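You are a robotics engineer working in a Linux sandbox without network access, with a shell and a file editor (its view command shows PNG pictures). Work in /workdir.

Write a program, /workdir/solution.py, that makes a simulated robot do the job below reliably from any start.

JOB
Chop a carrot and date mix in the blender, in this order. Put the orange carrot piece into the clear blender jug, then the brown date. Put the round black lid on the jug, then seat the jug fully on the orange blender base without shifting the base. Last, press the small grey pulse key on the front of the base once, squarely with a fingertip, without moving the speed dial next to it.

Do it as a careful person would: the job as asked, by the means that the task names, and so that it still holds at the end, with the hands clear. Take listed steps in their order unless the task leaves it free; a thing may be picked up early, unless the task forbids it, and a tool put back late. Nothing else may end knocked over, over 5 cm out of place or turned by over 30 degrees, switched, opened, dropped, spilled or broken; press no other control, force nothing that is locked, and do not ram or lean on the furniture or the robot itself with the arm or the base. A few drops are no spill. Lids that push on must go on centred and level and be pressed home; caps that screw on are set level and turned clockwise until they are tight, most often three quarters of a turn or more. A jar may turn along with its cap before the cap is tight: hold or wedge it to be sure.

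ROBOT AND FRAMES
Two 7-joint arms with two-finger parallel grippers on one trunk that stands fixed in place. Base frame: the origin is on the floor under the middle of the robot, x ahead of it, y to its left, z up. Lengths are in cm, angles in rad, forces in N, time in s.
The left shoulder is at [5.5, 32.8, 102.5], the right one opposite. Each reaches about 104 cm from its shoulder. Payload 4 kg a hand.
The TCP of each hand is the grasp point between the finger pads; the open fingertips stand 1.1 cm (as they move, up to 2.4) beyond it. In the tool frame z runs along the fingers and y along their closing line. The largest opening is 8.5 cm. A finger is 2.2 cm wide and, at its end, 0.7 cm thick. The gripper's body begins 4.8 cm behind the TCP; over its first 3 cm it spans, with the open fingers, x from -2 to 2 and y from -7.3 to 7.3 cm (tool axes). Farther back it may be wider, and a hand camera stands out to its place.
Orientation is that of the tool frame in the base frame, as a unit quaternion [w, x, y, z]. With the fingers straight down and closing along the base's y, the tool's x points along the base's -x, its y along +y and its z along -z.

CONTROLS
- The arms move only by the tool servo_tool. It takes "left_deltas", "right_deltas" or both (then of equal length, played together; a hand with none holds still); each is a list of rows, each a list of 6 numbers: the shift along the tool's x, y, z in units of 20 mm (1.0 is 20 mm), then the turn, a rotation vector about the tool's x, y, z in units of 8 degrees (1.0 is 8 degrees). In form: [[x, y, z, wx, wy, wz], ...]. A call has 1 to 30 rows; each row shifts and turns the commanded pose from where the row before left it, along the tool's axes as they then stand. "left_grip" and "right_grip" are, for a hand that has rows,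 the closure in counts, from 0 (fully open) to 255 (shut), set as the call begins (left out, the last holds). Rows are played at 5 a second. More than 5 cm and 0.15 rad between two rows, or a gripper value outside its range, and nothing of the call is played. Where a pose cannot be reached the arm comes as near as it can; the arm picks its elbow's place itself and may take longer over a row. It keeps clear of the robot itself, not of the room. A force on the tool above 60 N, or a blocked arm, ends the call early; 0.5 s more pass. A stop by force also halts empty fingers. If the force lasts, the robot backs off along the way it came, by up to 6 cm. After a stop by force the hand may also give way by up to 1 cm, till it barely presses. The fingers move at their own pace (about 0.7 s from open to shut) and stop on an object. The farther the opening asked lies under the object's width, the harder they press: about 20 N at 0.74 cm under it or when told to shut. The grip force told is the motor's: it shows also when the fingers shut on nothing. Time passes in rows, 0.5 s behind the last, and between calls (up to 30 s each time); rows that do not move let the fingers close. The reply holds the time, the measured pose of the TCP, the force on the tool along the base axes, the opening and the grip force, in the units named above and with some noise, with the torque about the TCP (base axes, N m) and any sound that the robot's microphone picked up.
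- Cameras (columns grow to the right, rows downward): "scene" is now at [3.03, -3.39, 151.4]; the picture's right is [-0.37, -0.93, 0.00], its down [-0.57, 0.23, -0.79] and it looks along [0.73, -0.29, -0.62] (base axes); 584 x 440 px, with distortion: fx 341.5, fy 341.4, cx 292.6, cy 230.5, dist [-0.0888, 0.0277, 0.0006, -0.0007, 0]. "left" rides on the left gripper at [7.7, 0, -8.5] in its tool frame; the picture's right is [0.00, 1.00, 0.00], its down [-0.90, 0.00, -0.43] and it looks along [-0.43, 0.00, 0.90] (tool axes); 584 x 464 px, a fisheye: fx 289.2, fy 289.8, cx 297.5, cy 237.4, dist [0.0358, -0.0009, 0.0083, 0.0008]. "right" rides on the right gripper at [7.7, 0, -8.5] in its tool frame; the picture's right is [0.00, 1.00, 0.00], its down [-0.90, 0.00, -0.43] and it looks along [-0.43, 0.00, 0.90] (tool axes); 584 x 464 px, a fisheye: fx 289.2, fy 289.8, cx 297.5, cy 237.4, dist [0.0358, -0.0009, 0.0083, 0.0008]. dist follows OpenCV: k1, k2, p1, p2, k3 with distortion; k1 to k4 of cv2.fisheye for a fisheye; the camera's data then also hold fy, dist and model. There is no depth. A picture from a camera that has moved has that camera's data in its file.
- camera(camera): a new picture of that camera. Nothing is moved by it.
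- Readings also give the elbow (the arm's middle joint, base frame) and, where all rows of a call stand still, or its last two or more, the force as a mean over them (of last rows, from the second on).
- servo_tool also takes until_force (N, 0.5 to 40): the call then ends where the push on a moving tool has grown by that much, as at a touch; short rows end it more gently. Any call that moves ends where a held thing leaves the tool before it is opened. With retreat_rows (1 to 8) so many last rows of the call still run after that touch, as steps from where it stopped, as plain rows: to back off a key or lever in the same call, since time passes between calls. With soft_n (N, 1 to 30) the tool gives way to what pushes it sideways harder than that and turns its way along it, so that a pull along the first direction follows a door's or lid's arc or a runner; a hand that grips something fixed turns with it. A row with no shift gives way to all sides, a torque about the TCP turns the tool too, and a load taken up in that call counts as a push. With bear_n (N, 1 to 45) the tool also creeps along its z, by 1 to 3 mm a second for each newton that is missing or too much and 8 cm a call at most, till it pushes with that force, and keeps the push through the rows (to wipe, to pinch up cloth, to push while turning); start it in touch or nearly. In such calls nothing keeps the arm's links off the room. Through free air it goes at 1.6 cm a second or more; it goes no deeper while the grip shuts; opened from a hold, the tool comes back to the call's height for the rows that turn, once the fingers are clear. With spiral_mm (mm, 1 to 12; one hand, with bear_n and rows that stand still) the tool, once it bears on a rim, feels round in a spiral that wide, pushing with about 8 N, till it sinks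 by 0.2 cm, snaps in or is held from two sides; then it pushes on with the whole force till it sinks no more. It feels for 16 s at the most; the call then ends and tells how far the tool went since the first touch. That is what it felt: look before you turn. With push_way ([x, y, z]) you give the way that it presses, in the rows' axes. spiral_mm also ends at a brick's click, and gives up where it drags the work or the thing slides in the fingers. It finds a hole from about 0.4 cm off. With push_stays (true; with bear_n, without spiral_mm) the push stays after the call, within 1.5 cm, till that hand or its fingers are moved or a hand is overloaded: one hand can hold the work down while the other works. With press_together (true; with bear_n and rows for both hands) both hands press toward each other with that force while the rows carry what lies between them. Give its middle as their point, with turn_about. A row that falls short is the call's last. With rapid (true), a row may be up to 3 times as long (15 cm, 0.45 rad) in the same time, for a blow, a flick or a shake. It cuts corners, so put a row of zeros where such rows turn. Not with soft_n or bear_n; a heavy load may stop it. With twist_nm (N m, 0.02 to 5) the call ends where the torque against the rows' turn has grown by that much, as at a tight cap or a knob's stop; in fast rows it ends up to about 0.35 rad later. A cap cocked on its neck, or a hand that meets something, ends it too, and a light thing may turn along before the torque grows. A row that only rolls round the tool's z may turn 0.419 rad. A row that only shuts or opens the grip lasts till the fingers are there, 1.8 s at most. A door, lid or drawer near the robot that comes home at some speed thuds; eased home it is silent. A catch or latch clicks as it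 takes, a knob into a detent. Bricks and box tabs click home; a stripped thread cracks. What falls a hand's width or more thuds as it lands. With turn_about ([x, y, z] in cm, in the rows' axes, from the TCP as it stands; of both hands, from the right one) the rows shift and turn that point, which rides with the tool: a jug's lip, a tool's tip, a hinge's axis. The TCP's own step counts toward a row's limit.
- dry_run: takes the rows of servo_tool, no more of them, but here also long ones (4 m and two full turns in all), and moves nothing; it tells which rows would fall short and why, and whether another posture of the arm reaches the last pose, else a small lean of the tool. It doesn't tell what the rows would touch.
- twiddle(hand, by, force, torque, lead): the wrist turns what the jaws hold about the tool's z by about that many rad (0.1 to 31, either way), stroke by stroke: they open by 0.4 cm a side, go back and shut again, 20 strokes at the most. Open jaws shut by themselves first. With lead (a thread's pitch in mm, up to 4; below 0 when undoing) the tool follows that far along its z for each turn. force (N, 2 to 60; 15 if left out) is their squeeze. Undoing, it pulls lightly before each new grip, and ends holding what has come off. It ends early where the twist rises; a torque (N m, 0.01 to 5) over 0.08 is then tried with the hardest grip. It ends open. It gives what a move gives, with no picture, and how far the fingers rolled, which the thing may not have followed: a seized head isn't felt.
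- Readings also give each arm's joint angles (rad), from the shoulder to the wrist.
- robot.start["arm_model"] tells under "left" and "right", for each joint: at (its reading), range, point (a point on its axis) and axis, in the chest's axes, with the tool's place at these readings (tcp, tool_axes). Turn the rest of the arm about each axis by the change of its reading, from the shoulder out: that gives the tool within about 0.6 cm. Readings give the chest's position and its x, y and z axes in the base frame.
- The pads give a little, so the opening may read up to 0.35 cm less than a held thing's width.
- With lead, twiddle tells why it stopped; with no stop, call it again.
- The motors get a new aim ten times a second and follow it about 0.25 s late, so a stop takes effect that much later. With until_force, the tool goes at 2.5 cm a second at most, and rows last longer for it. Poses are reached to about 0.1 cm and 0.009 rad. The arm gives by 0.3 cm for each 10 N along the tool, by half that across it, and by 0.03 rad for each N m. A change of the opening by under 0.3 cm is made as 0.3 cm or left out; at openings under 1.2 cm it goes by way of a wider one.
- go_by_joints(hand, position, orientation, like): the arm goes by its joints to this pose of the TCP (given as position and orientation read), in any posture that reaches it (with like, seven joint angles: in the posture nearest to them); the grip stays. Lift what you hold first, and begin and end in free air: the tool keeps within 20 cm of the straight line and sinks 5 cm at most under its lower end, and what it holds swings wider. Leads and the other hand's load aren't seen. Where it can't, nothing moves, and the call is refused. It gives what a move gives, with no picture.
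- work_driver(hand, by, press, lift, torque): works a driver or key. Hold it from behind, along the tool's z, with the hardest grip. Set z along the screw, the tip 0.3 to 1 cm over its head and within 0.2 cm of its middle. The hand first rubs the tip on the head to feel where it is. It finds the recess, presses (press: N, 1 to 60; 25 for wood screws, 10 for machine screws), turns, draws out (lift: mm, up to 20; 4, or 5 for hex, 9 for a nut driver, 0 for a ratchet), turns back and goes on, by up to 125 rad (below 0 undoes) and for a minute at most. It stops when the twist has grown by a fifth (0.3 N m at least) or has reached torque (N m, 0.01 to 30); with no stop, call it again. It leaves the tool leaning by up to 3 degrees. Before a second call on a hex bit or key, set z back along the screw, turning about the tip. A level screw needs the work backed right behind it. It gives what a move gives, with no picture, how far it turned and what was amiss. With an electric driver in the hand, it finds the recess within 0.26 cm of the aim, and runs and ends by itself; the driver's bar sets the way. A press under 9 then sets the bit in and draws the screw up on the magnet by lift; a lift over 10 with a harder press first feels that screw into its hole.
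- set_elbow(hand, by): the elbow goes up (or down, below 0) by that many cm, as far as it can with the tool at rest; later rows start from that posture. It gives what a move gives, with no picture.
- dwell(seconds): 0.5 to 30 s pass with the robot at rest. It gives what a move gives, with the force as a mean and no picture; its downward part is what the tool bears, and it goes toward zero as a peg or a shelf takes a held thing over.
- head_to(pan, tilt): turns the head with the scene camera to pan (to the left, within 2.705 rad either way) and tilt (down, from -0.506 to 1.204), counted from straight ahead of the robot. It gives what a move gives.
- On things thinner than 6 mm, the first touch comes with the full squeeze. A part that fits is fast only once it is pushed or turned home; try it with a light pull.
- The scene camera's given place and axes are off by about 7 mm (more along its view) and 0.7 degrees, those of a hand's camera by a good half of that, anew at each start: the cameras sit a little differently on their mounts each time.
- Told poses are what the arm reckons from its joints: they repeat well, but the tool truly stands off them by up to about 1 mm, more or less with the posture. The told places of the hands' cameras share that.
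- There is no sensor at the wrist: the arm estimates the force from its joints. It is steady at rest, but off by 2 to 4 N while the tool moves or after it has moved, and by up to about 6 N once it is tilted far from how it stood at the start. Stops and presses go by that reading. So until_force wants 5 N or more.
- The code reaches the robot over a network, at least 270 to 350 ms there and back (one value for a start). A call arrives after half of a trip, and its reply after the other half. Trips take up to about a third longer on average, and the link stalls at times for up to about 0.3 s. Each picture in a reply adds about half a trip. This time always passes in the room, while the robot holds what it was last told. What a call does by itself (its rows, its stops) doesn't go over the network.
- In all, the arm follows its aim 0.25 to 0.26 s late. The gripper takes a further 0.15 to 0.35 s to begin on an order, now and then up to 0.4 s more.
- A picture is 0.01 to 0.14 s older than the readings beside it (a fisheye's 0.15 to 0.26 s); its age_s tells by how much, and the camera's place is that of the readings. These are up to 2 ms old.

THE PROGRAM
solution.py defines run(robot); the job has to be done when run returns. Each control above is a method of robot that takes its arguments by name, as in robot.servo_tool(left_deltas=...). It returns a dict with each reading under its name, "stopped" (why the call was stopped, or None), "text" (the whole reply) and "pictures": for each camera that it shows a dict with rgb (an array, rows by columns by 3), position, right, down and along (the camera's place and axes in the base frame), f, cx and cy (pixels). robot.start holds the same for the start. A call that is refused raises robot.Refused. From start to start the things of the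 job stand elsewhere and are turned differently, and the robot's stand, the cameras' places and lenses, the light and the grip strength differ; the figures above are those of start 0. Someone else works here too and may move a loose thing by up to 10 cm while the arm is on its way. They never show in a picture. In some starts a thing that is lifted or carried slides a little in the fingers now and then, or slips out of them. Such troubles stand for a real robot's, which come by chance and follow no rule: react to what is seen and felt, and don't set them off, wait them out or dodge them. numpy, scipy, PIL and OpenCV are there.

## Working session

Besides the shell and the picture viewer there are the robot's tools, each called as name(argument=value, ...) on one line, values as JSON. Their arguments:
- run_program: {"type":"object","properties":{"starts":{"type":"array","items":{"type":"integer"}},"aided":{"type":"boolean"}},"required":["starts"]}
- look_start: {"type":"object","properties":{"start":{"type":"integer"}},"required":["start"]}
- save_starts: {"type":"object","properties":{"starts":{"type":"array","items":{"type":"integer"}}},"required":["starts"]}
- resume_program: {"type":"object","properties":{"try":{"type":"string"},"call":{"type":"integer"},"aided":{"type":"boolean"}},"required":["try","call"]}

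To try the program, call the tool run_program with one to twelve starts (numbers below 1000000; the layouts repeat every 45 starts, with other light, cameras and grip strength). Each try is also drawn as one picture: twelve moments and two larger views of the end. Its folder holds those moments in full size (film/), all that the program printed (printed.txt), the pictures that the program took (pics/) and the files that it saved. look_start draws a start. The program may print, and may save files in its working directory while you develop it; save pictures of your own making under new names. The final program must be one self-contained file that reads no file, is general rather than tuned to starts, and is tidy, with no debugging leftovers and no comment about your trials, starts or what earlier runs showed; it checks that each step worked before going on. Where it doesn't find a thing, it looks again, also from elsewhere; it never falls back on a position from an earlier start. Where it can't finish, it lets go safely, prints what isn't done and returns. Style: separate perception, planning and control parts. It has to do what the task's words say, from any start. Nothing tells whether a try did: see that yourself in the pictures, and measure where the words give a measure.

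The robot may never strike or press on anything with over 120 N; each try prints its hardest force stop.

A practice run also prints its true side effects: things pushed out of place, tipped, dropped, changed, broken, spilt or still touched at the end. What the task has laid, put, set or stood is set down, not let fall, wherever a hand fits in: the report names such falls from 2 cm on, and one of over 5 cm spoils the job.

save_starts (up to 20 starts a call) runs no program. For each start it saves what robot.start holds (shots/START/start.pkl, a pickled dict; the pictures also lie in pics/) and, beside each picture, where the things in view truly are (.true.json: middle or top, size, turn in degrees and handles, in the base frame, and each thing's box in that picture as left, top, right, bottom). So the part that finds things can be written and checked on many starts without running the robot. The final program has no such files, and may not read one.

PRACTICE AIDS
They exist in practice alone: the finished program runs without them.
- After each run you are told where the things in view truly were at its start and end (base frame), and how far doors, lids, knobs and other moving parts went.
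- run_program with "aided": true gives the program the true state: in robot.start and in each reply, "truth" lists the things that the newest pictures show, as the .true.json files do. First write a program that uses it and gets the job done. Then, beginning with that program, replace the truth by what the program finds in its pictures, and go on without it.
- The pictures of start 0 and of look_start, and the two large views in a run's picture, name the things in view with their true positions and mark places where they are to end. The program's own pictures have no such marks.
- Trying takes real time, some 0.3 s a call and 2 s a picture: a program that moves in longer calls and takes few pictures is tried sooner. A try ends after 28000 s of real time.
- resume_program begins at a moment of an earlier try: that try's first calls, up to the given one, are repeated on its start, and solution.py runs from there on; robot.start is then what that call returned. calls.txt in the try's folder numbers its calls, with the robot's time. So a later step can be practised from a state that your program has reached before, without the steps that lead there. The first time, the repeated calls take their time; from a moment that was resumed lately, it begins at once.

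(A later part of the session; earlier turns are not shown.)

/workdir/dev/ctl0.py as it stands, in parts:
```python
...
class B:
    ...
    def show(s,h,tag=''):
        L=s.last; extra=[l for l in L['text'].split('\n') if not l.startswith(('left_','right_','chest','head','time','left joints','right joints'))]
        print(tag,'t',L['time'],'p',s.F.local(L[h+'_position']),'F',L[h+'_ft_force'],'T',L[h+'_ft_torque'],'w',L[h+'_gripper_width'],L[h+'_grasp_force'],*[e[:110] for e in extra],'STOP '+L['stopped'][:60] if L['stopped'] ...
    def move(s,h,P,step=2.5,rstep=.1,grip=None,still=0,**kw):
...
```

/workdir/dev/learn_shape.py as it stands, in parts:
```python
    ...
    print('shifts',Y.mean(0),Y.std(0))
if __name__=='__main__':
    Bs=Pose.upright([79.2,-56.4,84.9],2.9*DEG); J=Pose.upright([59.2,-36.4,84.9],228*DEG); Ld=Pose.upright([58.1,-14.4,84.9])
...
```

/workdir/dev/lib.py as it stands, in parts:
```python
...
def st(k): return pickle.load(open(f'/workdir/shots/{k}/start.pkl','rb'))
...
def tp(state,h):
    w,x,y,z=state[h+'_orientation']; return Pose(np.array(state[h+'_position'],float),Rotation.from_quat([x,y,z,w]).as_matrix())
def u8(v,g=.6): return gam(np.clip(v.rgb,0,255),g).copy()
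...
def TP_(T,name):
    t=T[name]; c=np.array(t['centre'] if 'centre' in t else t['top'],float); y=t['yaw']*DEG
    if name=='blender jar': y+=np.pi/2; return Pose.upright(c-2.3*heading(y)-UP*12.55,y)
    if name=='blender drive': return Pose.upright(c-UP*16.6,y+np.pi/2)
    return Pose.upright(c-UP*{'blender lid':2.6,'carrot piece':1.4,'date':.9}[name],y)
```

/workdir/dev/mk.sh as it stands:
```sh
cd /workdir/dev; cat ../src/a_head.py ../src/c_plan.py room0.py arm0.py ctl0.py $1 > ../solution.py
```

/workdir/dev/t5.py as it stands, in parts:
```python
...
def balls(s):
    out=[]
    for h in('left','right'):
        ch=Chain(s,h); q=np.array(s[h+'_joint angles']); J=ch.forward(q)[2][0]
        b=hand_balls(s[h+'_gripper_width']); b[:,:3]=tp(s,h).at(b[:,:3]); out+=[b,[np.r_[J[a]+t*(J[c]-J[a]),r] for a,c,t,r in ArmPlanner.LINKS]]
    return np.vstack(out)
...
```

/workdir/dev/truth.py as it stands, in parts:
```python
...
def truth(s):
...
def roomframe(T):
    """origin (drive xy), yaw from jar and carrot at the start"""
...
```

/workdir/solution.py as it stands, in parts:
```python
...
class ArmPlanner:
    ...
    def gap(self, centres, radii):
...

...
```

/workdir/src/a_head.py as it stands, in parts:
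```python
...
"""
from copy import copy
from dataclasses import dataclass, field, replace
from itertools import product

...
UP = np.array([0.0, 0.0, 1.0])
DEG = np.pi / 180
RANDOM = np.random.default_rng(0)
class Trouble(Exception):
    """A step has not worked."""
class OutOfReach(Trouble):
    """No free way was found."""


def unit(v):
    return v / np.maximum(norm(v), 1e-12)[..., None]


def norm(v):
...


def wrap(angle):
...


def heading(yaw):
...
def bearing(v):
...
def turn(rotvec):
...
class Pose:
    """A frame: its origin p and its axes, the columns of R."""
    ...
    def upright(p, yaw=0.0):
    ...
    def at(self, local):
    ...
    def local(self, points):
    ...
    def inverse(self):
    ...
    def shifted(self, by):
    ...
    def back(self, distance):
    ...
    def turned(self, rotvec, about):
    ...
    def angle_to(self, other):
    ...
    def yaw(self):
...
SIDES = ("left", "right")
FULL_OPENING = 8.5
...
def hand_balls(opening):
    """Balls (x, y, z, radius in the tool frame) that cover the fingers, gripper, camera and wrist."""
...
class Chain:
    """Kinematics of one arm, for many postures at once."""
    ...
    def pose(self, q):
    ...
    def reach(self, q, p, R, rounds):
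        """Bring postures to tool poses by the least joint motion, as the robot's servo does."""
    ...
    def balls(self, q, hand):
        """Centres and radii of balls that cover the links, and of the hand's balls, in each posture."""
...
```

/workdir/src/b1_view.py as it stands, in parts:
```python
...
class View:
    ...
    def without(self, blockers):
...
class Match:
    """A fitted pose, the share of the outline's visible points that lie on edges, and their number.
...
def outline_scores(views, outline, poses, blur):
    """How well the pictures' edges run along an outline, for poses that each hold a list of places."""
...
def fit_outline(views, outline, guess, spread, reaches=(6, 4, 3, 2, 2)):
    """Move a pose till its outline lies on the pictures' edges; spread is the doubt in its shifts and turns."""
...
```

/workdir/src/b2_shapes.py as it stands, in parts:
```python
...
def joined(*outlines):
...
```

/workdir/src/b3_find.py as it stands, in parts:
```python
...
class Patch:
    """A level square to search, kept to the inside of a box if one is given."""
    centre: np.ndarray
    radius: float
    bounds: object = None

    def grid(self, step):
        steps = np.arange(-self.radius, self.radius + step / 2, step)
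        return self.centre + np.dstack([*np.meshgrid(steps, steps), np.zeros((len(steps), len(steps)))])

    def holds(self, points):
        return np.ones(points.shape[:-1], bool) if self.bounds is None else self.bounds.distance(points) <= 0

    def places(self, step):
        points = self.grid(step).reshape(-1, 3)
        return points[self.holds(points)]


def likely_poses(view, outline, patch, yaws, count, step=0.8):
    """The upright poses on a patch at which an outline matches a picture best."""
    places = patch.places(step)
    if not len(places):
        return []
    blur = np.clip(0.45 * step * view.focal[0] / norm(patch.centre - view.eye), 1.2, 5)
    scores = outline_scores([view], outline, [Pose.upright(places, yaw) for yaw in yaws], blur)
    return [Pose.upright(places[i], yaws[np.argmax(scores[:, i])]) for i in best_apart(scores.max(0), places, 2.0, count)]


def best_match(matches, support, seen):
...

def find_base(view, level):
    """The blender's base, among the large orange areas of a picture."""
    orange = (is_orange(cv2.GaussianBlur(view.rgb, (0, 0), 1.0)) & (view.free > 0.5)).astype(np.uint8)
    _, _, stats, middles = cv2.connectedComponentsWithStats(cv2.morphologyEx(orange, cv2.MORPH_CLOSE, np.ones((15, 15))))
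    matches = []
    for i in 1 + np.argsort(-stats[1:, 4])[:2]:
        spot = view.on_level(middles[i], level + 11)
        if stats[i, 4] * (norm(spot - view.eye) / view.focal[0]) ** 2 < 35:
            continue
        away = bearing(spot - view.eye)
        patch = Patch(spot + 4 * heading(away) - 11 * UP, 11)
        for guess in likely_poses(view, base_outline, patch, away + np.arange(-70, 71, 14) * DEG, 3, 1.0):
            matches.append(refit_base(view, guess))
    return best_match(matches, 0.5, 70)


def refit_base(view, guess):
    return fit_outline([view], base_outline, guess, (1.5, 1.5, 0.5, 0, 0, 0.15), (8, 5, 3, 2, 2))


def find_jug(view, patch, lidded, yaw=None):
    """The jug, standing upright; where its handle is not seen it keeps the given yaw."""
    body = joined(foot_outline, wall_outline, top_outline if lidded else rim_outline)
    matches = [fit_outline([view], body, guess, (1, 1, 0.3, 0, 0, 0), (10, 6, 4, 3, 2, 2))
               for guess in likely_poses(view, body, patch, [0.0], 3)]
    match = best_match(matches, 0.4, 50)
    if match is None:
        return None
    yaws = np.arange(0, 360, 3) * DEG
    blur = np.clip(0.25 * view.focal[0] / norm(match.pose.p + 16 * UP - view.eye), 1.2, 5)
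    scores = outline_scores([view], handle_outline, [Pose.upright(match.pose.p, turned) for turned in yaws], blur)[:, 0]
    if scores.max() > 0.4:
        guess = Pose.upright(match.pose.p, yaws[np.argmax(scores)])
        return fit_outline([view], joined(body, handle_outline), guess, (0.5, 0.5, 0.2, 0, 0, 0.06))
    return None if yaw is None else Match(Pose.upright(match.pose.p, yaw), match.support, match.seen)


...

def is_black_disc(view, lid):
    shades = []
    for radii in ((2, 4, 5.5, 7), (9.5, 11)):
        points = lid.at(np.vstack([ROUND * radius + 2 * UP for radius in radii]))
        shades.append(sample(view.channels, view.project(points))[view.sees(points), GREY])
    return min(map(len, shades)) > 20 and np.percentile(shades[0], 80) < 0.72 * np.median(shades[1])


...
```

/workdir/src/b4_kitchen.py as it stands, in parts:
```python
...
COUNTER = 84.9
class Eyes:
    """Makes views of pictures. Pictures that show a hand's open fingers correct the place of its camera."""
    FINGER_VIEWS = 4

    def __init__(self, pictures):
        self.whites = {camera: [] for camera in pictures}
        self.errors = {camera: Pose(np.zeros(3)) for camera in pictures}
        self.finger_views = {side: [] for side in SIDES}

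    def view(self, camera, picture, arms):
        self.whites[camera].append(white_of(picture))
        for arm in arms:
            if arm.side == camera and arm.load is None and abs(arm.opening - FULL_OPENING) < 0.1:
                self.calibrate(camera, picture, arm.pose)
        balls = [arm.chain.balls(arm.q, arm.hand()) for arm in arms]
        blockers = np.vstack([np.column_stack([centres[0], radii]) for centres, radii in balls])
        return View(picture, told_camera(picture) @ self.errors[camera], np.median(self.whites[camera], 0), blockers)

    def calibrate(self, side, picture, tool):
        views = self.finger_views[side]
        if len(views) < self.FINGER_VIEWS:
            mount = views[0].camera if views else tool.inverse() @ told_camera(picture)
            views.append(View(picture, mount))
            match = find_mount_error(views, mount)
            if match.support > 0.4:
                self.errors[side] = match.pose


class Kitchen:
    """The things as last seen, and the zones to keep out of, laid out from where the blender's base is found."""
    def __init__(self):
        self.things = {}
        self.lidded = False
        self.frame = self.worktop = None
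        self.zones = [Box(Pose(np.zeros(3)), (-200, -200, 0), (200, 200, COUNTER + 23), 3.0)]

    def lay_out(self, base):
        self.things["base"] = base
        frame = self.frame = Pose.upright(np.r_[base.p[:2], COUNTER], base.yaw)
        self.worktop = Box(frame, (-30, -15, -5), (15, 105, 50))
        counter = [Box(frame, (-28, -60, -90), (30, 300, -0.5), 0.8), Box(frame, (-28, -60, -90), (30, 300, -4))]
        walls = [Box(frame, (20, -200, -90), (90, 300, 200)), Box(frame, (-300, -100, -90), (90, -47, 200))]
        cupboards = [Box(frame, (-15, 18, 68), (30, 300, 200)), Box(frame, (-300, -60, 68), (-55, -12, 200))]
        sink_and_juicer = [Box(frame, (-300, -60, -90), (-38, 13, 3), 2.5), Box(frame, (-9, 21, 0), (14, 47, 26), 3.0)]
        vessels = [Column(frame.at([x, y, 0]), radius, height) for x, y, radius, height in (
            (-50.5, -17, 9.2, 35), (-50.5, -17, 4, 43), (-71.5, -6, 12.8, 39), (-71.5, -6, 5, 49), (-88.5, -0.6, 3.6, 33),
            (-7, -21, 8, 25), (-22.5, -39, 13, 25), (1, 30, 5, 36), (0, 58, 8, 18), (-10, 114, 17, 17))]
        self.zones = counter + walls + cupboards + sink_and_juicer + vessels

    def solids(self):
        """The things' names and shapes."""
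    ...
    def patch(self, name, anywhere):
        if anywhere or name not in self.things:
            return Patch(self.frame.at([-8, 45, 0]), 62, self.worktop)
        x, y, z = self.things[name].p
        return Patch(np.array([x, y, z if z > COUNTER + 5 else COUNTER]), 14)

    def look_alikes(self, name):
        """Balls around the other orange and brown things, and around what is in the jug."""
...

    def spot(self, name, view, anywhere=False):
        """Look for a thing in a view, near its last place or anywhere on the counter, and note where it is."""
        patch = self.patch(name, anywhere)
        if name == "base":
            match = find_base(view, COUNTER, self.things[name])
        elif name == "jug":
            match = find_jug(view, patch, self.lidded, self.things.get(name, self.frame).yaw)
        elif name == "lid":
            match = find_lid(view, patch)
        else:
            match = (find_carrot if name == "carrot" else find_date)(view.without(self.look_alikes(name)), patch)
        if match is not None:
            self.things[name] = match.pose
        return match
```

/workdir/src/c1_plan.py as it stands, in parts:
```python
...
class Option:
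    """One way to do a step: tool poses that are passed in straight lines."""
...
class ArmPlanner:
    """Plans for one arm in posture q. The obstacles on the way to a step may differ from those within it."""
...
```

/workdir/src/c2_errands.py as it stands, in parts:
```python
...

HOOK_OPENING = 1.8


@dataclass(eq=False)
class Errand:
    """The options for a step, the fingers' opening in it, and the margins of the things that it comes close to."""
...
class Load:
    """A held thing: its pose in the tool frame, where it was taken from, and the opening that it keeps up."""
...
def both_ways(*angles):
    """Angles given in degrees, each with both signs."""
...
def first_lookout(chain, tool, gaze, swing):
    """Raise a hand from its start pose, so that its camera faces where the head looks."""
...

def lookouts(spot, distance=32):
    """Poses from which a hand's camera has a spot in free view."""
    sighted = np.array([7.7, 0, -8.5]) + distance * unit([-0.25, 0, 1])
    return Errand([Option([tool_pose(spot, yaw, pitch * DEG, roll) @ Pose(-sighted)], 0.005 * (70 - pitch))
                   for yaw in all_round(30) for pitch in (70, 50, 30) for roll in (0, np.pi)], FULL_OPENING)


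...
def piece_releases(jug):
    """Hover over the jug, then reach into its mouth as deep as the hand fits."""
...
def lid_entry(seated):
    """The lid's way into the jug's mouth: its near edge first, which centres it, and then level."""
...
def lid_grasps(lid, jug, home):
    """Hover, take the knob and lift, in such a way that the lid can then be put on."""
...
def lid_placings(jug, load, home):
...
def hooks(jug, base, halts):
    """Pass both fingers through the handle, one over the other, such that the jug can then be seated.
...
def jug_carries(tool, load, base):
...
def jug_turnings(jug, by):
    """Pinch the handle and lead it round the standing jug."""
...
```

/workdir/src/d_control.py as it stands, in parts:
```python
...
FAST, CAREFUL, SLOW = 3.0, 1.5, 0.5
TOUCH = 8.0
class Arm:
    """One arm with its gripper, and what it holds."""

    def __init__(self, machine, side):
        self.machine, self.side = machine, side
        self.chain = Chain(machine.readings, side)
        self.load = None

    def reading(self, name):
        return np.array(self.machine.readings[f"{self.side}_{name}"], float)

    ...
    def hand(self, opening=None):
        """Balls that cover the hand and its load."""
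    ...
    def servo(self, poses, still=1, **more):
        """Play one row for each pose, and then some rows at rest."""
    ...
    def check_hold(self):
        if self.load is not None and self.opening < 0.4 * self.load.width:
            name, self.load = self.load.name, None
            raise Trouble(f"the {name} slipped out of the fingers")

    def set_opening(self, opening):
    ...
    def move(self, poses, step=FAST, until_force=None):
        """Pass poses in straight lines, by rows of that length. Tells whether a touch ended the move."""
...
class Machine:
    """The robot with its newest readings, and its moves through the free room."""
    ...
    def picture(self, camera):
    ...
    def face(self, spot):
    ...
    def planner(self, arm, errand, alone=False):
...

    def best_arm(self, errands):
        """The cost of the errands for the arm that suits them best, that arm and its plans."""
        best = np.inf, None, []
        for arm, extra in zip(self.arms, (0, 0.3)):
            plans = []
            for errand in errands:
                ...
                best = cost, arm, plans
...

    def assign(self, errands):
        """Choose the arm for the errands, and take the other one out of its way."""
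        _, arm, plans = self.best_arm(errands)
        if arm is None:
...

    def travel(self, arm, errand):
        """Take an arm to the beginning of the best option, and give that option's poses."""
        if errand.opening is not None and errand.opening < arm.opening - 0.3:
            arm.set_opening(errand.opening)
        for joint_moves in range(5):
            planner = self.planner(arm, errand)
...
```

```bash
cd /workdir && python - <<'E'
p='/workdir/src/b3_find.py'; s=open(p).read()
s=s.replace('''    """A level square to search, kept to the inside of a box if one is given."""
    centre: np.ndarray
    radius: float
    bounds: object = None
''','''    """A level square to search, kept to the inside of a box if one is given, and how far things may lean on it."""
    centre: np.ndarray
    radius: float
    bounds: object = None
    lean: float = 0.0
''')
s=s.replace('''def likely_poses(view, outline, patch, yaws, count, step=0.8):
    """The upright poses on a patch at which an outline matches a picture best."""
    places = patch.places(step)
    if not len(places):
        return []
    blur = np.clip(0.45 * step * view.focal[0] / norm(patch.centre - view.eye), 1.2, 5)
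''','''def likely_poses(view, outline, patch, yaws, count, step=0.8, height=0.0):
    """The upright poses on a patch at which the outline of a thing of that height matches a picture best."""
    places = patch.places(step)
    sights = unit(places[:, None] + np.outer([0, 0.5, 1], height * UP) - view.eye)
    places = places[(sights @ view.camera.R[:, 2]).max(1) > np.cos(60 * DEG)]
    if not len(places):
        return []
    blur = np.clip(0.45 * step * view.focal[0] / np.median(norm(places + height / 2 * UP - view.eye)), 1.2, 5)
''')
s=s.replace('''def find_base(view, level):
    """The blender's base, among the large orange areas of a picture."""
''','''def find_base(view, level, last=None):
    """The blender's base: where it last stood, or else among the large orange areas of a picture."""
    if last is not None and (match := best_match([refit_base(view, last)], 0.55, 70)):
        return match
''').replace('* DEG, 3, 1.0):','* DEG, 3, 1.0, 18):').replace('''    return fit_outline([view], base_outline, guess, (1.5''','''    return fit_outline([view], joined(base_outline, key_outline), guess, (1.5''')
a=s.index('def find_jug('); b=s.index('def is_black_disc')
s=s[:a]+'''def find_jug(view, patch, lidded, yaw):
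    """The standing jug; where its handle is not seen it keeps the given yaw."""
    body = joined(foot_outline, wall_outline, top_outline if lidded else rim_outline)
    matches = [fit_outline([view], body, guess, (1, 1, 0.3, patch.lean, patch.lean, 0), (10, 6, 4, 3, 2, 2))
               for guess in likely_poses(view, body, patch, [yaw], 3, height=25)]
    match = best_match(matches, 0.45, 50)
    if match is None:
        return None
    turns = [match.pose @ Pose.upright(np.zeros(3), angle) for angle in np.arange(0, 360, 3) * DEG]
    blur = np.clip(0.25 * view.focal[0] / norm(match.pose.p + 16 * UP - view.eye), 1.2, 5)
    guess = turns[np.argmax(outline_scores([view], handle_outline, turns, blur))]
    handle = best_match([fit_outline([view], handle_outline, guess, (0.15, 0.15, 0.15, 0, 0, 0.06))], 0.55, 20)
    if handle is None:
        return replace(match, whole=False)
    return fit_outline([view], joined(body, handle_outline), handle.pose, (0.5, 0.5, 0.2, patch.lean, patch.lean, 0.06))


def find_hooked_jug(view, guess):
    """The jug as it hangs on the fingers, where it may have swung about its handle."""
    outline = joined(wall_outline, top_outline, handle_outline, foot_outline)
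    handle = guess.at([JUG_HANDLE[3][0], 0, 0])
    matches = [fit_outline([view], outline, guess.turned(UP * swing * DEG, handle), (1, 1, 0.5, 0.06, 0.06, 0.12),
                           (16, 10, 6, 4, 3, 3)) for swing in (0, -8, 8, -16, 16)]
    return best_match(matches, 0.4, 30)


def find_lid(view, patch):
    """The lid, lying with its knob up."""
    matches = [fit_outline([view], lid_outline, guess, (1, 1, 0.15 + 10 * patch.lean, patch.lean, patch.lean, 0),
                           (10, 6, 4, 3, 2, 2)) for guess in likely_poses(view, lid_outline, patch, [0.0], 3)]
    return best_match([match for match in matches if is_black_disc(view, match.pose)], 0.5, 20)


def find_held_lid(view, guess):
    """The lid in the fingers, where it may have slid or sagged."""
    matches = [fit_outline([view], lid_outline, guess.shifted(slide * guess.R[:, 0]), (0.6, 0.15, 0.3, 0.01, 0.06, 0),
                           (14, 8, 4, 3, 2)) for slide in (0, -1, 1)]
    return best_match(matches, 0.5, 14)


'''+s[b:]
open(p,'w').write(s)
p='/workdir/src/b4_kitchen.py'; s=open(p).read()
s=s.replace('''        self.things = {}
''','''        self.things, self.ranges = {}, {}
        self.loose = ["base", "jug", "lid", "carrot", "date"]
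''').replace('self.lidded = False','self.lidded = self.handle_seen = False')
s=s.replace('''    def lay_out(self, base):
        self.things["base"] = base
''','''    def lay_out(self, base):
''')
s=s.replace('''        x, y, z = self.things[name].p
        return Patch(np.array([x, y, z if z > COUNTER + 5 else COUNTER]), 14)
''','''        last = self.things[name].p
        return Patch(last, 14, lean=0.06) if last[2] > COUNTER + 5 else Patch(np.r_[last[:2], COUNTER], 14)
''')
a=s.index('    def spot(')
s=s[:a]+'''    def find(self, name, view, anywhere):
        """Look for a thing in a view, near its last place or anywhere on the counter."""
        if name == "base":
            return find_base(view, COUNTER, self.things.get(name))
        if self.frame is None:
            return None
        patch = self.patch(name, anywhere)
        if name == "jug":
            return find_jug(view, patch, self.lidded, self.things.get(name, self.frame).yaw)
        if name == "lid":
            return find_lid(view, patch)
        return (find_carrot if name == "carrot" else find_date)(view.without(self.look_alikes(name)), patch)

    def spot(self, name, view, anywhere=False):
        """Find a thing and note its pose; an earlier sighting from nearer by holds till the thing is seen to move."""
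        match = self.find(name, view, anywhere)
        if match is None:
            return None
        last = self.things.get(name)
        if name in PIECES and last is not None and match.pose.angle_to(last) > np.pi / 2:
            match.pose = match.pose.turned(np.pi * UP, match.pose.p)
        distance = norm(match.pose.p - view.eye)
        moved = last is None or norm(match.pose.p - last.p) + 6 * match.pose.angle_to(last) > (distance / 55) ** 2
        if name == "jug":
            self.handle_seen = match.whole or (self.handle_seen and not moved)
        if moved or distance < 1.2 * self.ranges[name]:
            self.things[name], self.ranges[name] = match.pose, distance
            if name == "base" and (last is None or norm(match.pose.p - self.frame.p) + 30 * match.pose.angle_to(self.frame) < 3):
                self.lay_out(match.pose)
        return match

    def take_away(self, name):
        self.loose.remove(name)
        return self.things.pop(name)

    def expect(self, name, pose):
        """Note that a thing is out of the hand, and where it should now be."""
        if name not in self.loose:
            self.loose.append(name)
        self.things[name], self.ranges[name] = Pose.upright(pose.p, 0.0 if name == "lid" else pose.yaw), np.inf


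'''
open(p,'w').write(s)
p='/workdir/src/d_control.py'; s=open(p).read()
s=s.replace('''            name, self.load = self.load.name, None
            raise Trouble(f"the {name} slipped out of the fingers")
''','''            raise Slipped(f"the {self.load.name} slipped out of the fingers")
''')
s=s.replace('def best_arm(self, errands):','def best_arm(self, errands, arms=None):').replace('zip(self.arms, (0, 0.3))','zip(arms or self.arms, (0, 0.3))').replace('def assign(self, errands):','def assign(self, errands, arms=None):').replace('self.best_arm(errands)','self.best_arm(errands, arms)')
s=s.replace('''        if errand.opening is not None and errand.opening < arm.opening - 0.3:
            arm.set_opening(errand.opening)
''','''        if errand.opening is not None and errand.opening < arm.opening - 0.3:
            arm.set_opening(errand.opening)
''')
open(p,'w').write(s)
p='/workdir/src/a_head.py'; s=open(p).read()
s=s.replace('''    """No free way was found."""
''','''    """No free way was found."""


class Slipped(Trouble):
    """The fingers have lost what they held."""
''')
open(p,'w').write(s)
E
cat > src/e_job.py <<'E'
# ======================================================================================
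# The job: looking for things and closing in on them
# ======================================================================================

class Scout:
    """Moves the head and the hands to see things."""

    def __init__(self, machine, eyes):
        self.machine, self.eyes, self.kitchen = machine, eyes, machine.kitchen

    def view(self, camera):
        return self.eyes.view(camera, self.machine.picture(camera), self.machine.arms)

    def look(self, camera, name, anywhere=False):
        """Note where the things in a new picture are, and give the match of the named one."""
        view = self.view(camera)
        return {other: self.kitchen.spot(other, view, anywhere and other == name) for other in self.kitchen.loose}[name]

    def first_views(self):
        """Sets of views for as long as the room is unknown: from the start, then with a hand raised."""
        start = self.machine.robot.start
        yield [self.eyes.view(camera, picture, self.machine.arms) for camera, picture in start["pictures"].items()]
        gaze = start["head pan, tilt"][0]
        arms = sorted(self.machine.arms, key=lambda arm: abs(wrap(bearing(arm.pose.p) - gaze)))
        for swing, arm in product((0, -35 * DEG, 35 * DEG), arms):
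            with suppress(OutOfReach):
                self.machine.travel(arm, first_lookout(arm.chain, arm.pose, gaze, swing))
            self.machine.face(80 * heading(gaze + swing) + COUNTER * UP)
            yield [self.view("scene"), self.view(arm.side)]

    def survey(self):
        """Find the blender's base, and with it the counter and what else shows on it."""
        seen = []
        for views in self.first_views():
            seen += views
            if any([self.kitchen.spot("base", view) for view in views]):
                for name, view in product(self.kitchen.loose[1:], seen):
                    self.kitchen.spot(name, view)
                return self.machine.face(self.kitchen.frame.at([-14, 35, 10]))
        raise Trouble("the blender was not found")

    def sightings(self, name, whole=False):
        """Yields whenever the kitchen has a likely place for a thing: its last one, then after ever wider looks."""
        def knows():
            return name in self.kitchen.things and (self.kitchen.handle_seen or not whole)

        if knows():
            yield
        free = [arm for arm in self.machine.arms if arm.load is None]
        if self.look("scene", name, anywhere=True) and knows():
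            yield
        spots = [self.kitchen.frame.at([-14, y, 3]) for y in (65, 35, 90, 5)]
        if name in self.kitchen.things:
            last = self.kitchen.things[name].p
            spots = [last + (10 if name in ("jug", "base") else 0) * UP] + sorted(spots, key=lambda spot: norm(spot - last))
        for pitches, spot in product(((70, 50), (30, 15)), spots):
            errand = lookouts(spot, pitches)
            with suppress(OutOfReach):
                arm = self.machine.assign([errand], free)
                self.machine.travel(arm, errand)
                if any(self.look(camera, name, spot is not spots[0] or name not in self.kitchen.things) and knows()
                       for camera in (arm.side, "scene")):
                    yield

    def locate(self, name, whole=False):
        for _ in self.sightings(name, whole):
            return self.kitchen.things[name]
        raise Trouble(f"the {name} was not found")

    def close_in(self, name, stages, arms=None, later=(), whole=False):
        """Bring a hand up to a thing in stages, each ending when a look shows the thing where it was planned for.

        A stage makes an errand of the thing's pose. Gives the arm and the last stage's poses, set right by that look."""
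        for _ in self.sightings(name, whole):
            arm, stage, thing = None, 0, self.kitchen.things[name]
            for _ in range(8):
                errand = stages[stage](thing)
                arm = arm or self.machine.assign([errand, *later], arms)
                poses = self.machine.travel(arm, errand)
                match = self.look(arm.side, name)
                if match is None or (whole and not match.whole):
                    break
                change, miss = match.pose @ thing.inverse(), norm(match.pose.p - thing.p) + 4 * match.pose.angle_to(thing)
                thing = self.kitchen.things[name] = match.pose
                if miss < 1.2 and stage == len(stages) - 1:
                    return arm, [change @ pose for pose in poses]
                arm, stage = (arm, min(stage + 1, len(stages) - 1)) if miss < 4 else (None, 0)
        raise Trouble(f"the {name} was not found")


# ======================================================================================
# The job: its steps
# ======================================================================================

class Cook:
    """Does the steps of the job; each one checks its outcome and raises Trouble if it has not worked."""

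    def __init__(self, robot):
        self.kitchen = Kitchen()
        self.machine = Machine(robot, self.kitchen)
        self.scout = Scout(self.machine, Eyes(robot.start["pictures"]))
        self.things = self.kitchen.things
        self.lid_home = None
        self.lid_press = 12.0
        self.key_touched = False

    def attempt(self, step, tries):
        """Do a step, and do it again from a safe state if it fails."""
        for left in reversed(range(tries)):
            try:
                return step()
            except (Trouble, self.machine.robot.Refused) as trouble:
                print(f"Trouble: {trouble}.")
                self.make_safe()
                if not left:
                    raise

    def make_safe(self):
        """Put back what is held, and take the hands out of tight places."""
        for arm in self.machine.arms:
            for action in (self.back_out, self.put_back):
                try:
                    action(arm)
                except Slipped:
                    self.note_loss(arm)
                except (Trouble, self.machine.robot.Refused) as trouble:
                    print(f"Trouble: {trouble}.")

    def back_out(self, arm):
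        way, arm.way_out = arm.way_out, []
        if way:
            arm.move(way, CAREFUL)

    def note_loss(self, arm):
        load, arm.load = arm.load, None
        self.kitchen.expect(load.name, Pose(np.r_[arm.pose.p[:2], COUNTER]))

    def put_back(self, arm):
        load = arm.load
        if load is None:
            return
        arm.check_hold()
        down = load.home @ load.grip.inverse()
        if load.name == "jug":
            arm.move([down.shifted(UP * max(arm.pose.p[2] - down.p[2], 2)), down.shifted(2 * UP)], CAREFUL)
        else:
            self.machine.travel(arm, Errand([Option([down.shifted(5 * UP)])]))
        arm.move([down.shifted(-0.2 * UP)], SLOW, 1.5 * TOUCH)
        self.let_go(arm, HOOK_OPENING if load.name == "jug" else arm.opening + 2, [down.back(10)])
        self.kitchen.expect(load.name, load.home)

    def let_go(self, arm, opening, way_out):
        arm.load, arm.way_out = None, way_out
        arm.set_opening(opening)
        self.back_out(arm)

    def pinch(self, arm, name, poses, widths):
        """Go down on a thing, shut the fingers on it and lift it."""
        hover, grasp, lifted = poses[:3]
        arm.way_out, opening = [hover], arm.opening
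        if arm.move([grasp.back(5), grasp], SLOW, TOUCH):
            if norm(arm.pose.p - grasp.p) > 0.6:
                raise Trouble(f"a finger met something on the way to the {name}")
            arm.move([arm.pose.shifted(0.6 * UP)], SLOW)
        arm.set_opening(0)
        if not widths[0] < arm.opening < widths[1]:
            arm.set_opening(opening)
            raise Trouble(f"the fingers missed the {name}")
        home = self.kitchen.take_away(name)
        if name == "lid":
            home = home.turned(home.R[:, 2] * (bearing(grasp.R[:, 0]) - home.yaw), home.p)
        grip = arm.pose.inverse() @ home
        arm.load, arm.way_out = Load(name, Pose(grip.p * [1, 0, 1], grip.R), home, arm.opening), [lifted]
        self.back_out(arm)

    def put_in(self, name):
        """Put the carrot or the date into the jug."""
        length, radius, _ = PIECES[name]
        later = [piece_releases(self.scout.locate("jug"))]
        arm, poses = self.scout.close_in(name, [partial(piece_grasps, name)], later=later)
        self.pinch(arm, name, poses, (1.2 * radius, 2 * length + 1))
        _, (hover, low) = self.scout.close_in("jug", [piece_releases], [arm])
        arm.way_out = [hover]
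        if arm.move([hover.shifted(-2 * UP), low], SLOW, TOUCH):
            raise Trouble("the hand met the jug")
        self.let_go(arm, arm.opening + 1.5, [hover])
        self.scout.look(arm.side, "jug")

    def put_lid_on(self):
        jug = self.scout.locate("jug")
        self.lid_home = self.lid_home or self.scout.locate("lid")
        arm, poses = self.scout.close_in("lid", [lambda lid: lid_grasps(lid, jug, self.lid_home)])
        self.pinch(arm, "lid", poses, (2 * KNOB_RADIUS - 0.8, 2 * KNOB_RADIUS + 0.6))
        _, (_, over, *_) = self.scout.close_in("jug", [lambda jug: lid_placings(jug, arm.load, self.lid_home)], [arm])
        arm.move([over], CAREFUL)
        seated = Pose.upright(self.things["jug"].at(LID_ON_JUG.p), (over @ arm.load.grip).yaw)
        self.regrip(arm, find_held_lid)
        entry = [pose @ arm.load.grip.inverse() for pose in lid_entry(seated) + [seated]]
        arm.way_out = [entry[0], over]
        arm.move(entry[:1], SLOW)
        if arm.move(entry[1:-1], SLOW / 2, TOUCH):
            raise Trouble("the lid met the jug's rim")
        arm.move([entry[-1].shifted(-2 * UP)], SLOW / 4, self.lid_press)
        self.let_go(arm, FULL_OPENING, [arm.pose.back(8)])
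        self.check_lid(seated)

    def regrip(self, arm, finder):
        """See how the held thing now lies in the hand."""
        view = self.scout.view(arm.side)
        match = finder(view, arm.pose @ arm.load.grip)
        if match is None or match.pose.tilt > 12 * DEG:
            raise Trouble(f"the {arm.load.name} does not lie right in the hand")
        arm.load.grip = arm.pose.inverse() @ match.pose
        return view

    def check_lid(self, seated):
        self.kitchen.lidded = True

    def present_handle(self):
        """Turn the standing jug till a hand can carry it by its handle."""
        def cost(by):
            return self.machine.best_arm([hooks(jug.turned(UP * by, jug.p), self.things["base"], FAR_HALTS)])[0]

        for _ in range(4):
            jug = self.scout.locate("jug", whole=True)
            costs = {0: cost(0) - 0.7}
            for by in sorted(both_ways(25, 45, 65, 90, 130, 170), key=abs):
                if min(costs.values()) > 1.3 + 0.3 * abs(by):
                    costs[by] = cost(by) + 0.3 * abs(by)
            by = np.clip(min(costs, key=costs.get), -65 * DEG, 65 * DEG)
            if by == 0:
                return
            arm, (halt, pinch, *arc, away) = self.scout.close_in("jug", [lambda jug: jug_turnings(jug, by)], whole=True)
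            arm.way_out = [halt]
            if arm.move([pinch.back(5), pinch], SLOW, TOUCH):
                raise Trouble("a finger met the jug")
            arm.set_opening(0)
            try:
                if arm.opening < HANDLE_RADIUS:
                    raise Trouble("the fingers missed the jug's handle")
                arm.move(arc, SLOW)
            finally:
                self.let_go(arm, 4.0, [arm.pose.back(8)])
            self.kitchen.expect("jug", self.things["jug"].turned(UP * by, self.things["jug"].p))
            self.scout.look(arm.side, "jug")

    def hook_jug(self):
        """Pass the fingers through the handle, spread them and lift the jug a little."""
        stages = [lambda jug, halts=halts: hooks(jug, self.things["base"], halts) for halts in (FAR_HALTS, NEAR_HALTS)]
        arm, (_, before, inside, *_) = self.scout.close_in("jug", stages, whole=True)
        arm.way_out = [before]
        if arm.move([inside.back(5), inside], SLOW, TOUCH):
            raise Trouble("a finger met the jug")
        home = self.kitchen.take_away("jug")
        arm.load, arm.way_out = Load("jug", inside.inverse() @ home.shifted(-0.3 * UP), home), []
        arm.set_opening(FULL_OPENING)
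        arm.move([inside.shifted(2.0 * UP)], SLOW / 2)
        self.kitchen.spot("base", self.regrip(arm, find_hooked_jug))
        if (arm.pose @ arm.load.grip).p[2] < home.p[2] + 0.7:
            raise Trouble("the jug does not hang on the fingers")
        return arm

    def seat_jug(self):
        self.present_handle()
        arm = self.hook_jug()
        errand = jug_carries(arm.pose, arm.load, self.things["base"])
        plans = self.machine.planner(arm, errand).plans(errand.options, by_joints=False)
        if not plans:
            raise OutOfReach("there is no free way for the jug")
        _, raised, middle, over, _ = plans[0].option.poses
        arm.move([raised, middle, over], CAREFUL)
        arm.way_out = [over, middle, raised]
        seat = Pose.upright(self.things["base"].at(JUG_ON_BASE.p), (over @ arm.load.grip).yaw)
        for _ in range(2):
            self.regrip(arm, find_hooked_jug)
            arm.move([seat.shifted(2.5 * UP) @ arm.load.grip.inverse()], SLOW)
        down = seat.shifted(-0.3 * UP) @ arm.load.grip.inverse()
        arm.move([down], SLOW / 2, 1.7 * TOUCH)
        self.regrip(arm, find_hooked_jug)
        self.let_go(arm, HOOK_OPENING, [arm.pose.back(10)])
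        self.kitchen.expect("jug", seat)
        self.scout.look(arm.side, "jug")

    def pulse(self):
        """Press the key: in small steps, since the base slides easily, and only till it clicks."""
        stages = [partial(key_presses, distance=distance) for distance in (7, 2.5)]
        arm, (halt, touch) = self.scout.close_in("base", stages)
        inward = self.things["base"].R[:, 0]
        arm.way_out = [halt, touch.shifted(-7 * inward)]
        arm.move([touch.shifted(-1.2 * inward), touch.shifted(-0.45 * inward)], SLOW / 2)
        arm.servo([], still=3)
        free = arm.force
        while (arm.pose.p - touch.p) @ inward < 0.9 and (free - arm.force) @ inward < TOUCH:
            if "click" in arm.servo([arm.pose.shifted(0.12 * inward)], still=2)["text"]:
                here = arm.pose
                arm.servo([here.shifted(depth * inward) for depth in (0.1, 0.1, 0.1, -0.4, -1.2)])
                return self.back_out(arm)
        raise Trouble("the key did not click")


def run(robot):
    cook = Cook(robot)
    steps = [("find the blender", cook.scout.survey, 1),
             ("put the carrot into the jug", partial(cook.put_in, "carrot"), 5),
             ("put the date into the jug", partial(cook.put_in, "date"), 5),
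             ("put the lid on", cook.put_lid_on, 5),
             ("seat the jug on the base", cook.seat_jug, 4),
             ("press the pulse key", cook.pulse, 3)]
    for number, (_, step, tries) in enumerate(steps):
        try:
            cook.attempt(step, tries)
        except (Trouble, robot.Refused):
            print("Not done: " + "; ".join(what for what, _, _ in steps[number:]) + ".")
            return
    print("Done.")
E
sed -i 's/^from copy import copy/from contextlib import suppress\nfrom copy import copy/; s/^from itertools import product/from functools import partial\nfrom itertools import product/' src/a_head.py
python - <<'E'
p='/workdir/src/c2_errands.py'; s=open(p).read()
s=s.replace('def lookouts(spot, distance=32):','def lookouts(spot, pitches, distance=34):').replace('0.005 * (70 - pitch))','0.005 * abs(pitch - pitches[0]))').replace('for pitch in (70, 50, 30) for roll','for pitch in pitches for roll')
s=s.replace('HOOK_OPENING = 1.8\n','HOOK_OPENING = 1.8\nFAR_HALTS, NEAR_HALTS = [(14, 2), (11, 8), (8, 14)], [(6.5, 0)]\n')
open(p,'w').write(s)
p='/workdir/src/d_control.py'; s=open(p).read()
s=s.replace('''        self.load = None

    def reading''','''        self.load = None
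        self.way_out = []

    def reading''').replace('"""One arm with its gripper, and what it holds."""','"""One arm with its gripper, what it holds, and the poses that lead it out of a tight place."""')
open(p,'w').write(s)
E
cat > dev/mock.py <<'E'
"""Kinematic mock: python mock.py start [start...]; perfect perception. env MOVE=name: displace that thing."""
import sys,time
sys.path.insert(0,'/workdir/dev')
import lib
from lib import *
NAMES={'base':'blender drive','jug':'blender jar','lid':'blender lid','carrot':'carrot piece','date':'date'}
V=int(os.environ.get('V',0))
class Mock:
    class Refused(Exception): pass
    def __init__(s,k,rng):
        s.start=st(k%45); T=truth(k%45); o,th=roomframe(T); s.F=F=Pose.upright(o+UP*84.9,th)
        s.T={'base':F,'jug':F@Pose.upright([-19,21,0],-135*DEG),'carrot':F@Pose.upright([-21.3,67.6,0],80*DEG),'lid':Pose.upright(TP_(T,'blender lid').p),'date':TP_(T,'date')}
        for n in os.environ.get('MOVE','').split():
            for _ in range(1000):
                P=s.T[n].shifted(heading(rng.uniform(0,7))*rng.uniform(5,10)); l=F.local(P.p); r={'jug':7.5,'lid':8,'base':11}.get(n,2.5)
                K=Kitchen(); K.lay_out(F); K.things={m:v for m,v in s.T.items() if m!=n}
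                if l[0]>-27+r*.6 and min(o.distance(P.p+6*UP*(n!='x')*.3) for o in K.zones[2:]+[x for _,x in K.solids()])>r: break
            s.T[n]=P if n=='lid' else P.turned(UP*rng.uniform(-.35,.35),P.p); print(' moved',n,l[:2],round((s.T[n].yaw-F.yaw)/DEG))
        s.ch={h:Chain(s.start,h) for h in SIDES}; s.q={h:np.array(s.start[h+'_joint angles']) for h in SIDES}; s.w={h:8.5 for h in SIDES}
        s.K=Kitchen(); s.K.lay_out(F); s.gap=(99,''); s.n={'servo':0,'joints':0,'pics':0}; s.t=0; s.step=''; s.q0=dict(s.q); s.held=None
    def check(s,h,q):
        if np.abs(q-s.q0[h]).max()<.05: return
        c,r=s.ch[h].balls(q,hand_balls(s.w[h]))
        for i,z in enumerate(s.K.zones[2:]):
            g=(z.distance(c)-r).min()
            if g<s.gap[0]: s.gap=(round(float(g),1),h,i,s.step)
    def reply(s,text=''):
        r={'stopped':None,'text':text}
        for h in SIDES:
            P=s.ch[h].pose(s.q[h]); r.update({h+'_position':P.p,h+'_orientation':np.roll(Rotation.from_matrix(P.R).as_quat(),1),h+'_joint angles':s.q[h],h+'_gripper_width':s.w[h],h+'_ft_force':np.zeros(3)})
        return r
    def servo_tool(s,**a):
        h='left' if 'left_deltas' in a else 'right'; P=s.ch[h].pose(s.q[h]); s.n['servo']+=1; assert len(a[h+'_deltas'])<=30
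        if h+'_grip' in a:
            s.w[h]=8.5*(1-a[h+'_grip']/255)
            if s.w[h]==0:
                for n,w in(('carrot',2.8),('date',1.8),('lid',5.7)):
                    if n in s.cook.kitchen.loose and norm(s.T[n].p+UP*(5 if n=='lid' else 2)-P.p)<2.8: s.w[h]=w
                if norm(s.T['jug'].at([10.6,0,17])-P.p)<2: s.w[h]=1.5
        for r in a[h+'_deltas']:
            r=np.array(r); assert norm(r[:3])*2<5 and norm(r[3:])*8*DEG<.15
            P=P@Pose(r[:3]*2,turn(r[3:]*8*DEG)); s.q[h]=s.ch[h].reach(s.q[h][None],P.p[None],P.R[None],5)[0][0]; s.check(h,s.q[h]); s.t+=.2
        s.t+=.9
        k=s.T['base'].local(P.at([0,0,2.45]))-KEY_FACE
        return s.reply('heard: click' if .25<k[0]<1 and norm(k[1:])<1 else '')
    def dwell(s,**a): return s.reply()
    def go_by_joints(s,hand,position,orientation,like):
        q=np.array(like); s.n['joints']+=1; s.t+=np.abs(q-s.q[hand]).max()/.35+1
        for t in np.linspace(0,1,20): s.check(hand,s.q[hand]+t*(q-s.q[hand]))
        s.q[hand]=q; return s.reply()
    def head_to(s,**a): return s.reply()
    def camera(s,camera): s.n['pics']+=1; return {'pictures':{camera:None}}
class FV:
    def __init__(s,c,arms):
        s.c=c; s.first=False
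        if c=='scene': s.eye=np.array([3,0,151.])
        else: P=[a for a in arms if a.side==c][0].pose; s.eye=P.at([7.7,0,-8.5]); s.ax=P.R@[-.43,0,.9]
def view(self,c,pic,arms): v=FV(c,arms); v.first=pic is not None; return v
Eyes.view=view
def find(self,name,v,anywhere):
    if v.first and os.environ.get('BLIND'): return None
    if name!='base' and self.frame is None: return None
    P=M.T[name]
    if v.c=='scene': return Match(P.shifted(RANDOM.normal(0,.6,3)*[1,1,0]),1,100)
    return Match(P,1,100) if unit(P.p+UP*{'jug':12,'base':10}.get(name,0)-v.eye)@v.ax>.55 else None
Kitchen.find=find
_e=Kitchen.expect
def expect(self,name,pose): _e(self,name,pose); M.T[name]=self.things[name]
Kitchen.expect=expect
lib.find_held_lid=lib.find_hooked_jug=lambda v,g,*a: Match(g,1,100)
exec(open('/workdir/dev/mock_more.py').read())
_fp=ArmPlanner.first_passable
def fp(self,plans):
    p,r=_fp(self,plans)
    if p is not None:
        M.worst[M.step]=max(M.worst.get(M.step,0),round(float(p.cost),1)); R=M.F.R.T@p.option.poses[0].R
        if V: print('  ',M.step,'LR'[int(self.chain.shoulder[1]<0)],'cost %.2f (%.2f)'%(p.cost,p.option.cost),'lead',p.lead and len(p.lead),'route',r and len(r),M.F.local(p.option.poses[0].p).round(),'yaw %d pitch %d'%(bearing(R[:,2])/DEG,-np.arcsin(R[2,2].clip(-1,1))/DEG),p.postures[0],'%.0fs'%(time.process_time()-t0))
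    elif V: print('   no plan',len(plans))
    return p,r
ArmPlanner.first_passable=fp
_a=Cook.attempt
def att(self,step,tries):
    M.cook=self; M.step=getattr(step,'__name__',None) or step.args[0]; _a(self,step,tries); M.arms+=self.machine.arms[0].side[0]
Cook.attempt=att
for k in map(int,sys.argv[1:]):
    M=Mock(k,np.random.default_rng(k)); M.worst={}; M.arms=''; t0=time.process_time(); print(k,round(M.F.yaw/DEG),end=' ')
    run(M); print('    ',M.arms,M.n,'t %d cpu %d'%(M.t,time.process_time()-t0),'gap',M.gap,list(M.worst.values()),flush=True)
E
touch dev/mock_more.py; cd dev; V=1 BLIND=1 OMP_NUM_THREADS=1 python mock.py 0 2>&1 | tail -40
```

```text
0 3    no plan 0
   carrot R cost 0.55 (0.00) lead None route 2 [-21.  68.  11.] yaw -100 pitch 90 [ 0.63  0.94 -0.32  0.69  0.26  1.54 -2.53] 3s
   carrot R cost 0.04 (0.00) lead 1 route None [-21.  68.  11.] yaw -100 pitch 90 [ 0.63  0.94 -0.32  0.69  0.26  1.54 -2.53] 3s
   carrot R cost 0.97 (0.07) lead 1 route None [-19.  21.  33.] yaw 27 pitch 75 [-0.26  0.4  -0.17  0.97 -0.09  1.57 -2.52] 4s
   date R cost 4.62 (2.86) lead None route 2 [-8. 72.  9.] yaw 14 pitch 52 [ 0.77  0.83  0.01  1.12  0.45  0.65 -0.52] 5s
   date R cost 4.14 (2.86) lead 1 route None [-8. 72.  9.] yaw 14 pitch 52 [ 0.77  0.83  0.01  1.12  0.45  0.65 -0.52] 6s
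   date R cost 0.48 (0.07) lead None route 2 [-19.  21.  33.] yaw -32 pitch 75 [ 0.02  0.37  0.02  1.    0.12  1.54 -0.52] 7s
   date R cost 0.07 (0.07) lead 1 route None [-19.  21.  33.] yaw -32 pitch 75 [ 0.02  0.37  0.02  1.    0.12  1.54 -0.52] 7s
   put_lid_on R cost 0.16 (0.10) lead 3 route None [-22.  43.  13.] yaw -2 pitch 70 [ 0.35  0.37 -0.14  1.68  0.29  0.8  -0.64] 8s
   put_lid_on R cost 0.41 (0.00) lead 3 route None [-19.  51.  36.] yaw 12 pitch 70 [ 0.4   0.44 -0.24  0.85  0.22  1.53 -0.31] 9s
   seat_jug R cost 0.84 (0.28) lead None route 2 [-33.  26.  17.] yaw -52 pitch -4 [ 0.83  0.82 -0.08  2.3   1.38  1.7   1.49] 12s
   seat_jug R cost 0.29 (0.20) lead 1 route None [-33.  26.  17.] yaw -52 pitch -4 [ 0.83  0.82 -0.08  2.3   1.38  1.7   1.49] 12s
   seat_jug R cost 0.61 (0.16) lead None route 1 [-28.  20.  16.] yaw -52 pitch -4 [ 0.64  0.86 -0.02  2.32  1.61  1.65  1.44] 13s
   seat_jug R cost 0.24 (0.16) lead 1 route None [-28.  20.  16.] yaw -52 pitch -4 [ 0.64  0.86 -0.02  2.32  1.61  1.65  1.44] 14s
   pulse R cost 1.89 (1.22) lead None route 3 [-20.  -3.  12.] yaw -12 pitch 5 [-0.28  0.95  0.69  2.3   0.53 -1.76  1.09] 16s
   pulse R cost 1.33 (1.22) lead 1 route None [-20.  -3.  12.] yaw -12 pitch 5 [-0.63  0.84  0.21  2.29  0.6  -1.55 -0.14] 16s
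   pulse R cost 1.16 (0.40) lead None route 1 [-16.  -4.  12.] yaw -8 pitch 0 [-0.71  0.93  0.06  2.12  0.66 -1.52 -0.1 ] 17s
   pulse R cost 0.80 (0.40) lead 1 route None [-16.  -4.  12.] yaw -8 pitch 0 [-0.71  0.93  0.06  2.12  0.66 -1.52 -0.1 ] 17s
Done.
     lrrrrr {'servo': 58, 'joints': 13, 'pics': 20} t 206 cpu 17 gap (0.8, 'right', 14, 'date') [1.0, 4.6, 0.4, 0.8, 1.9]
```

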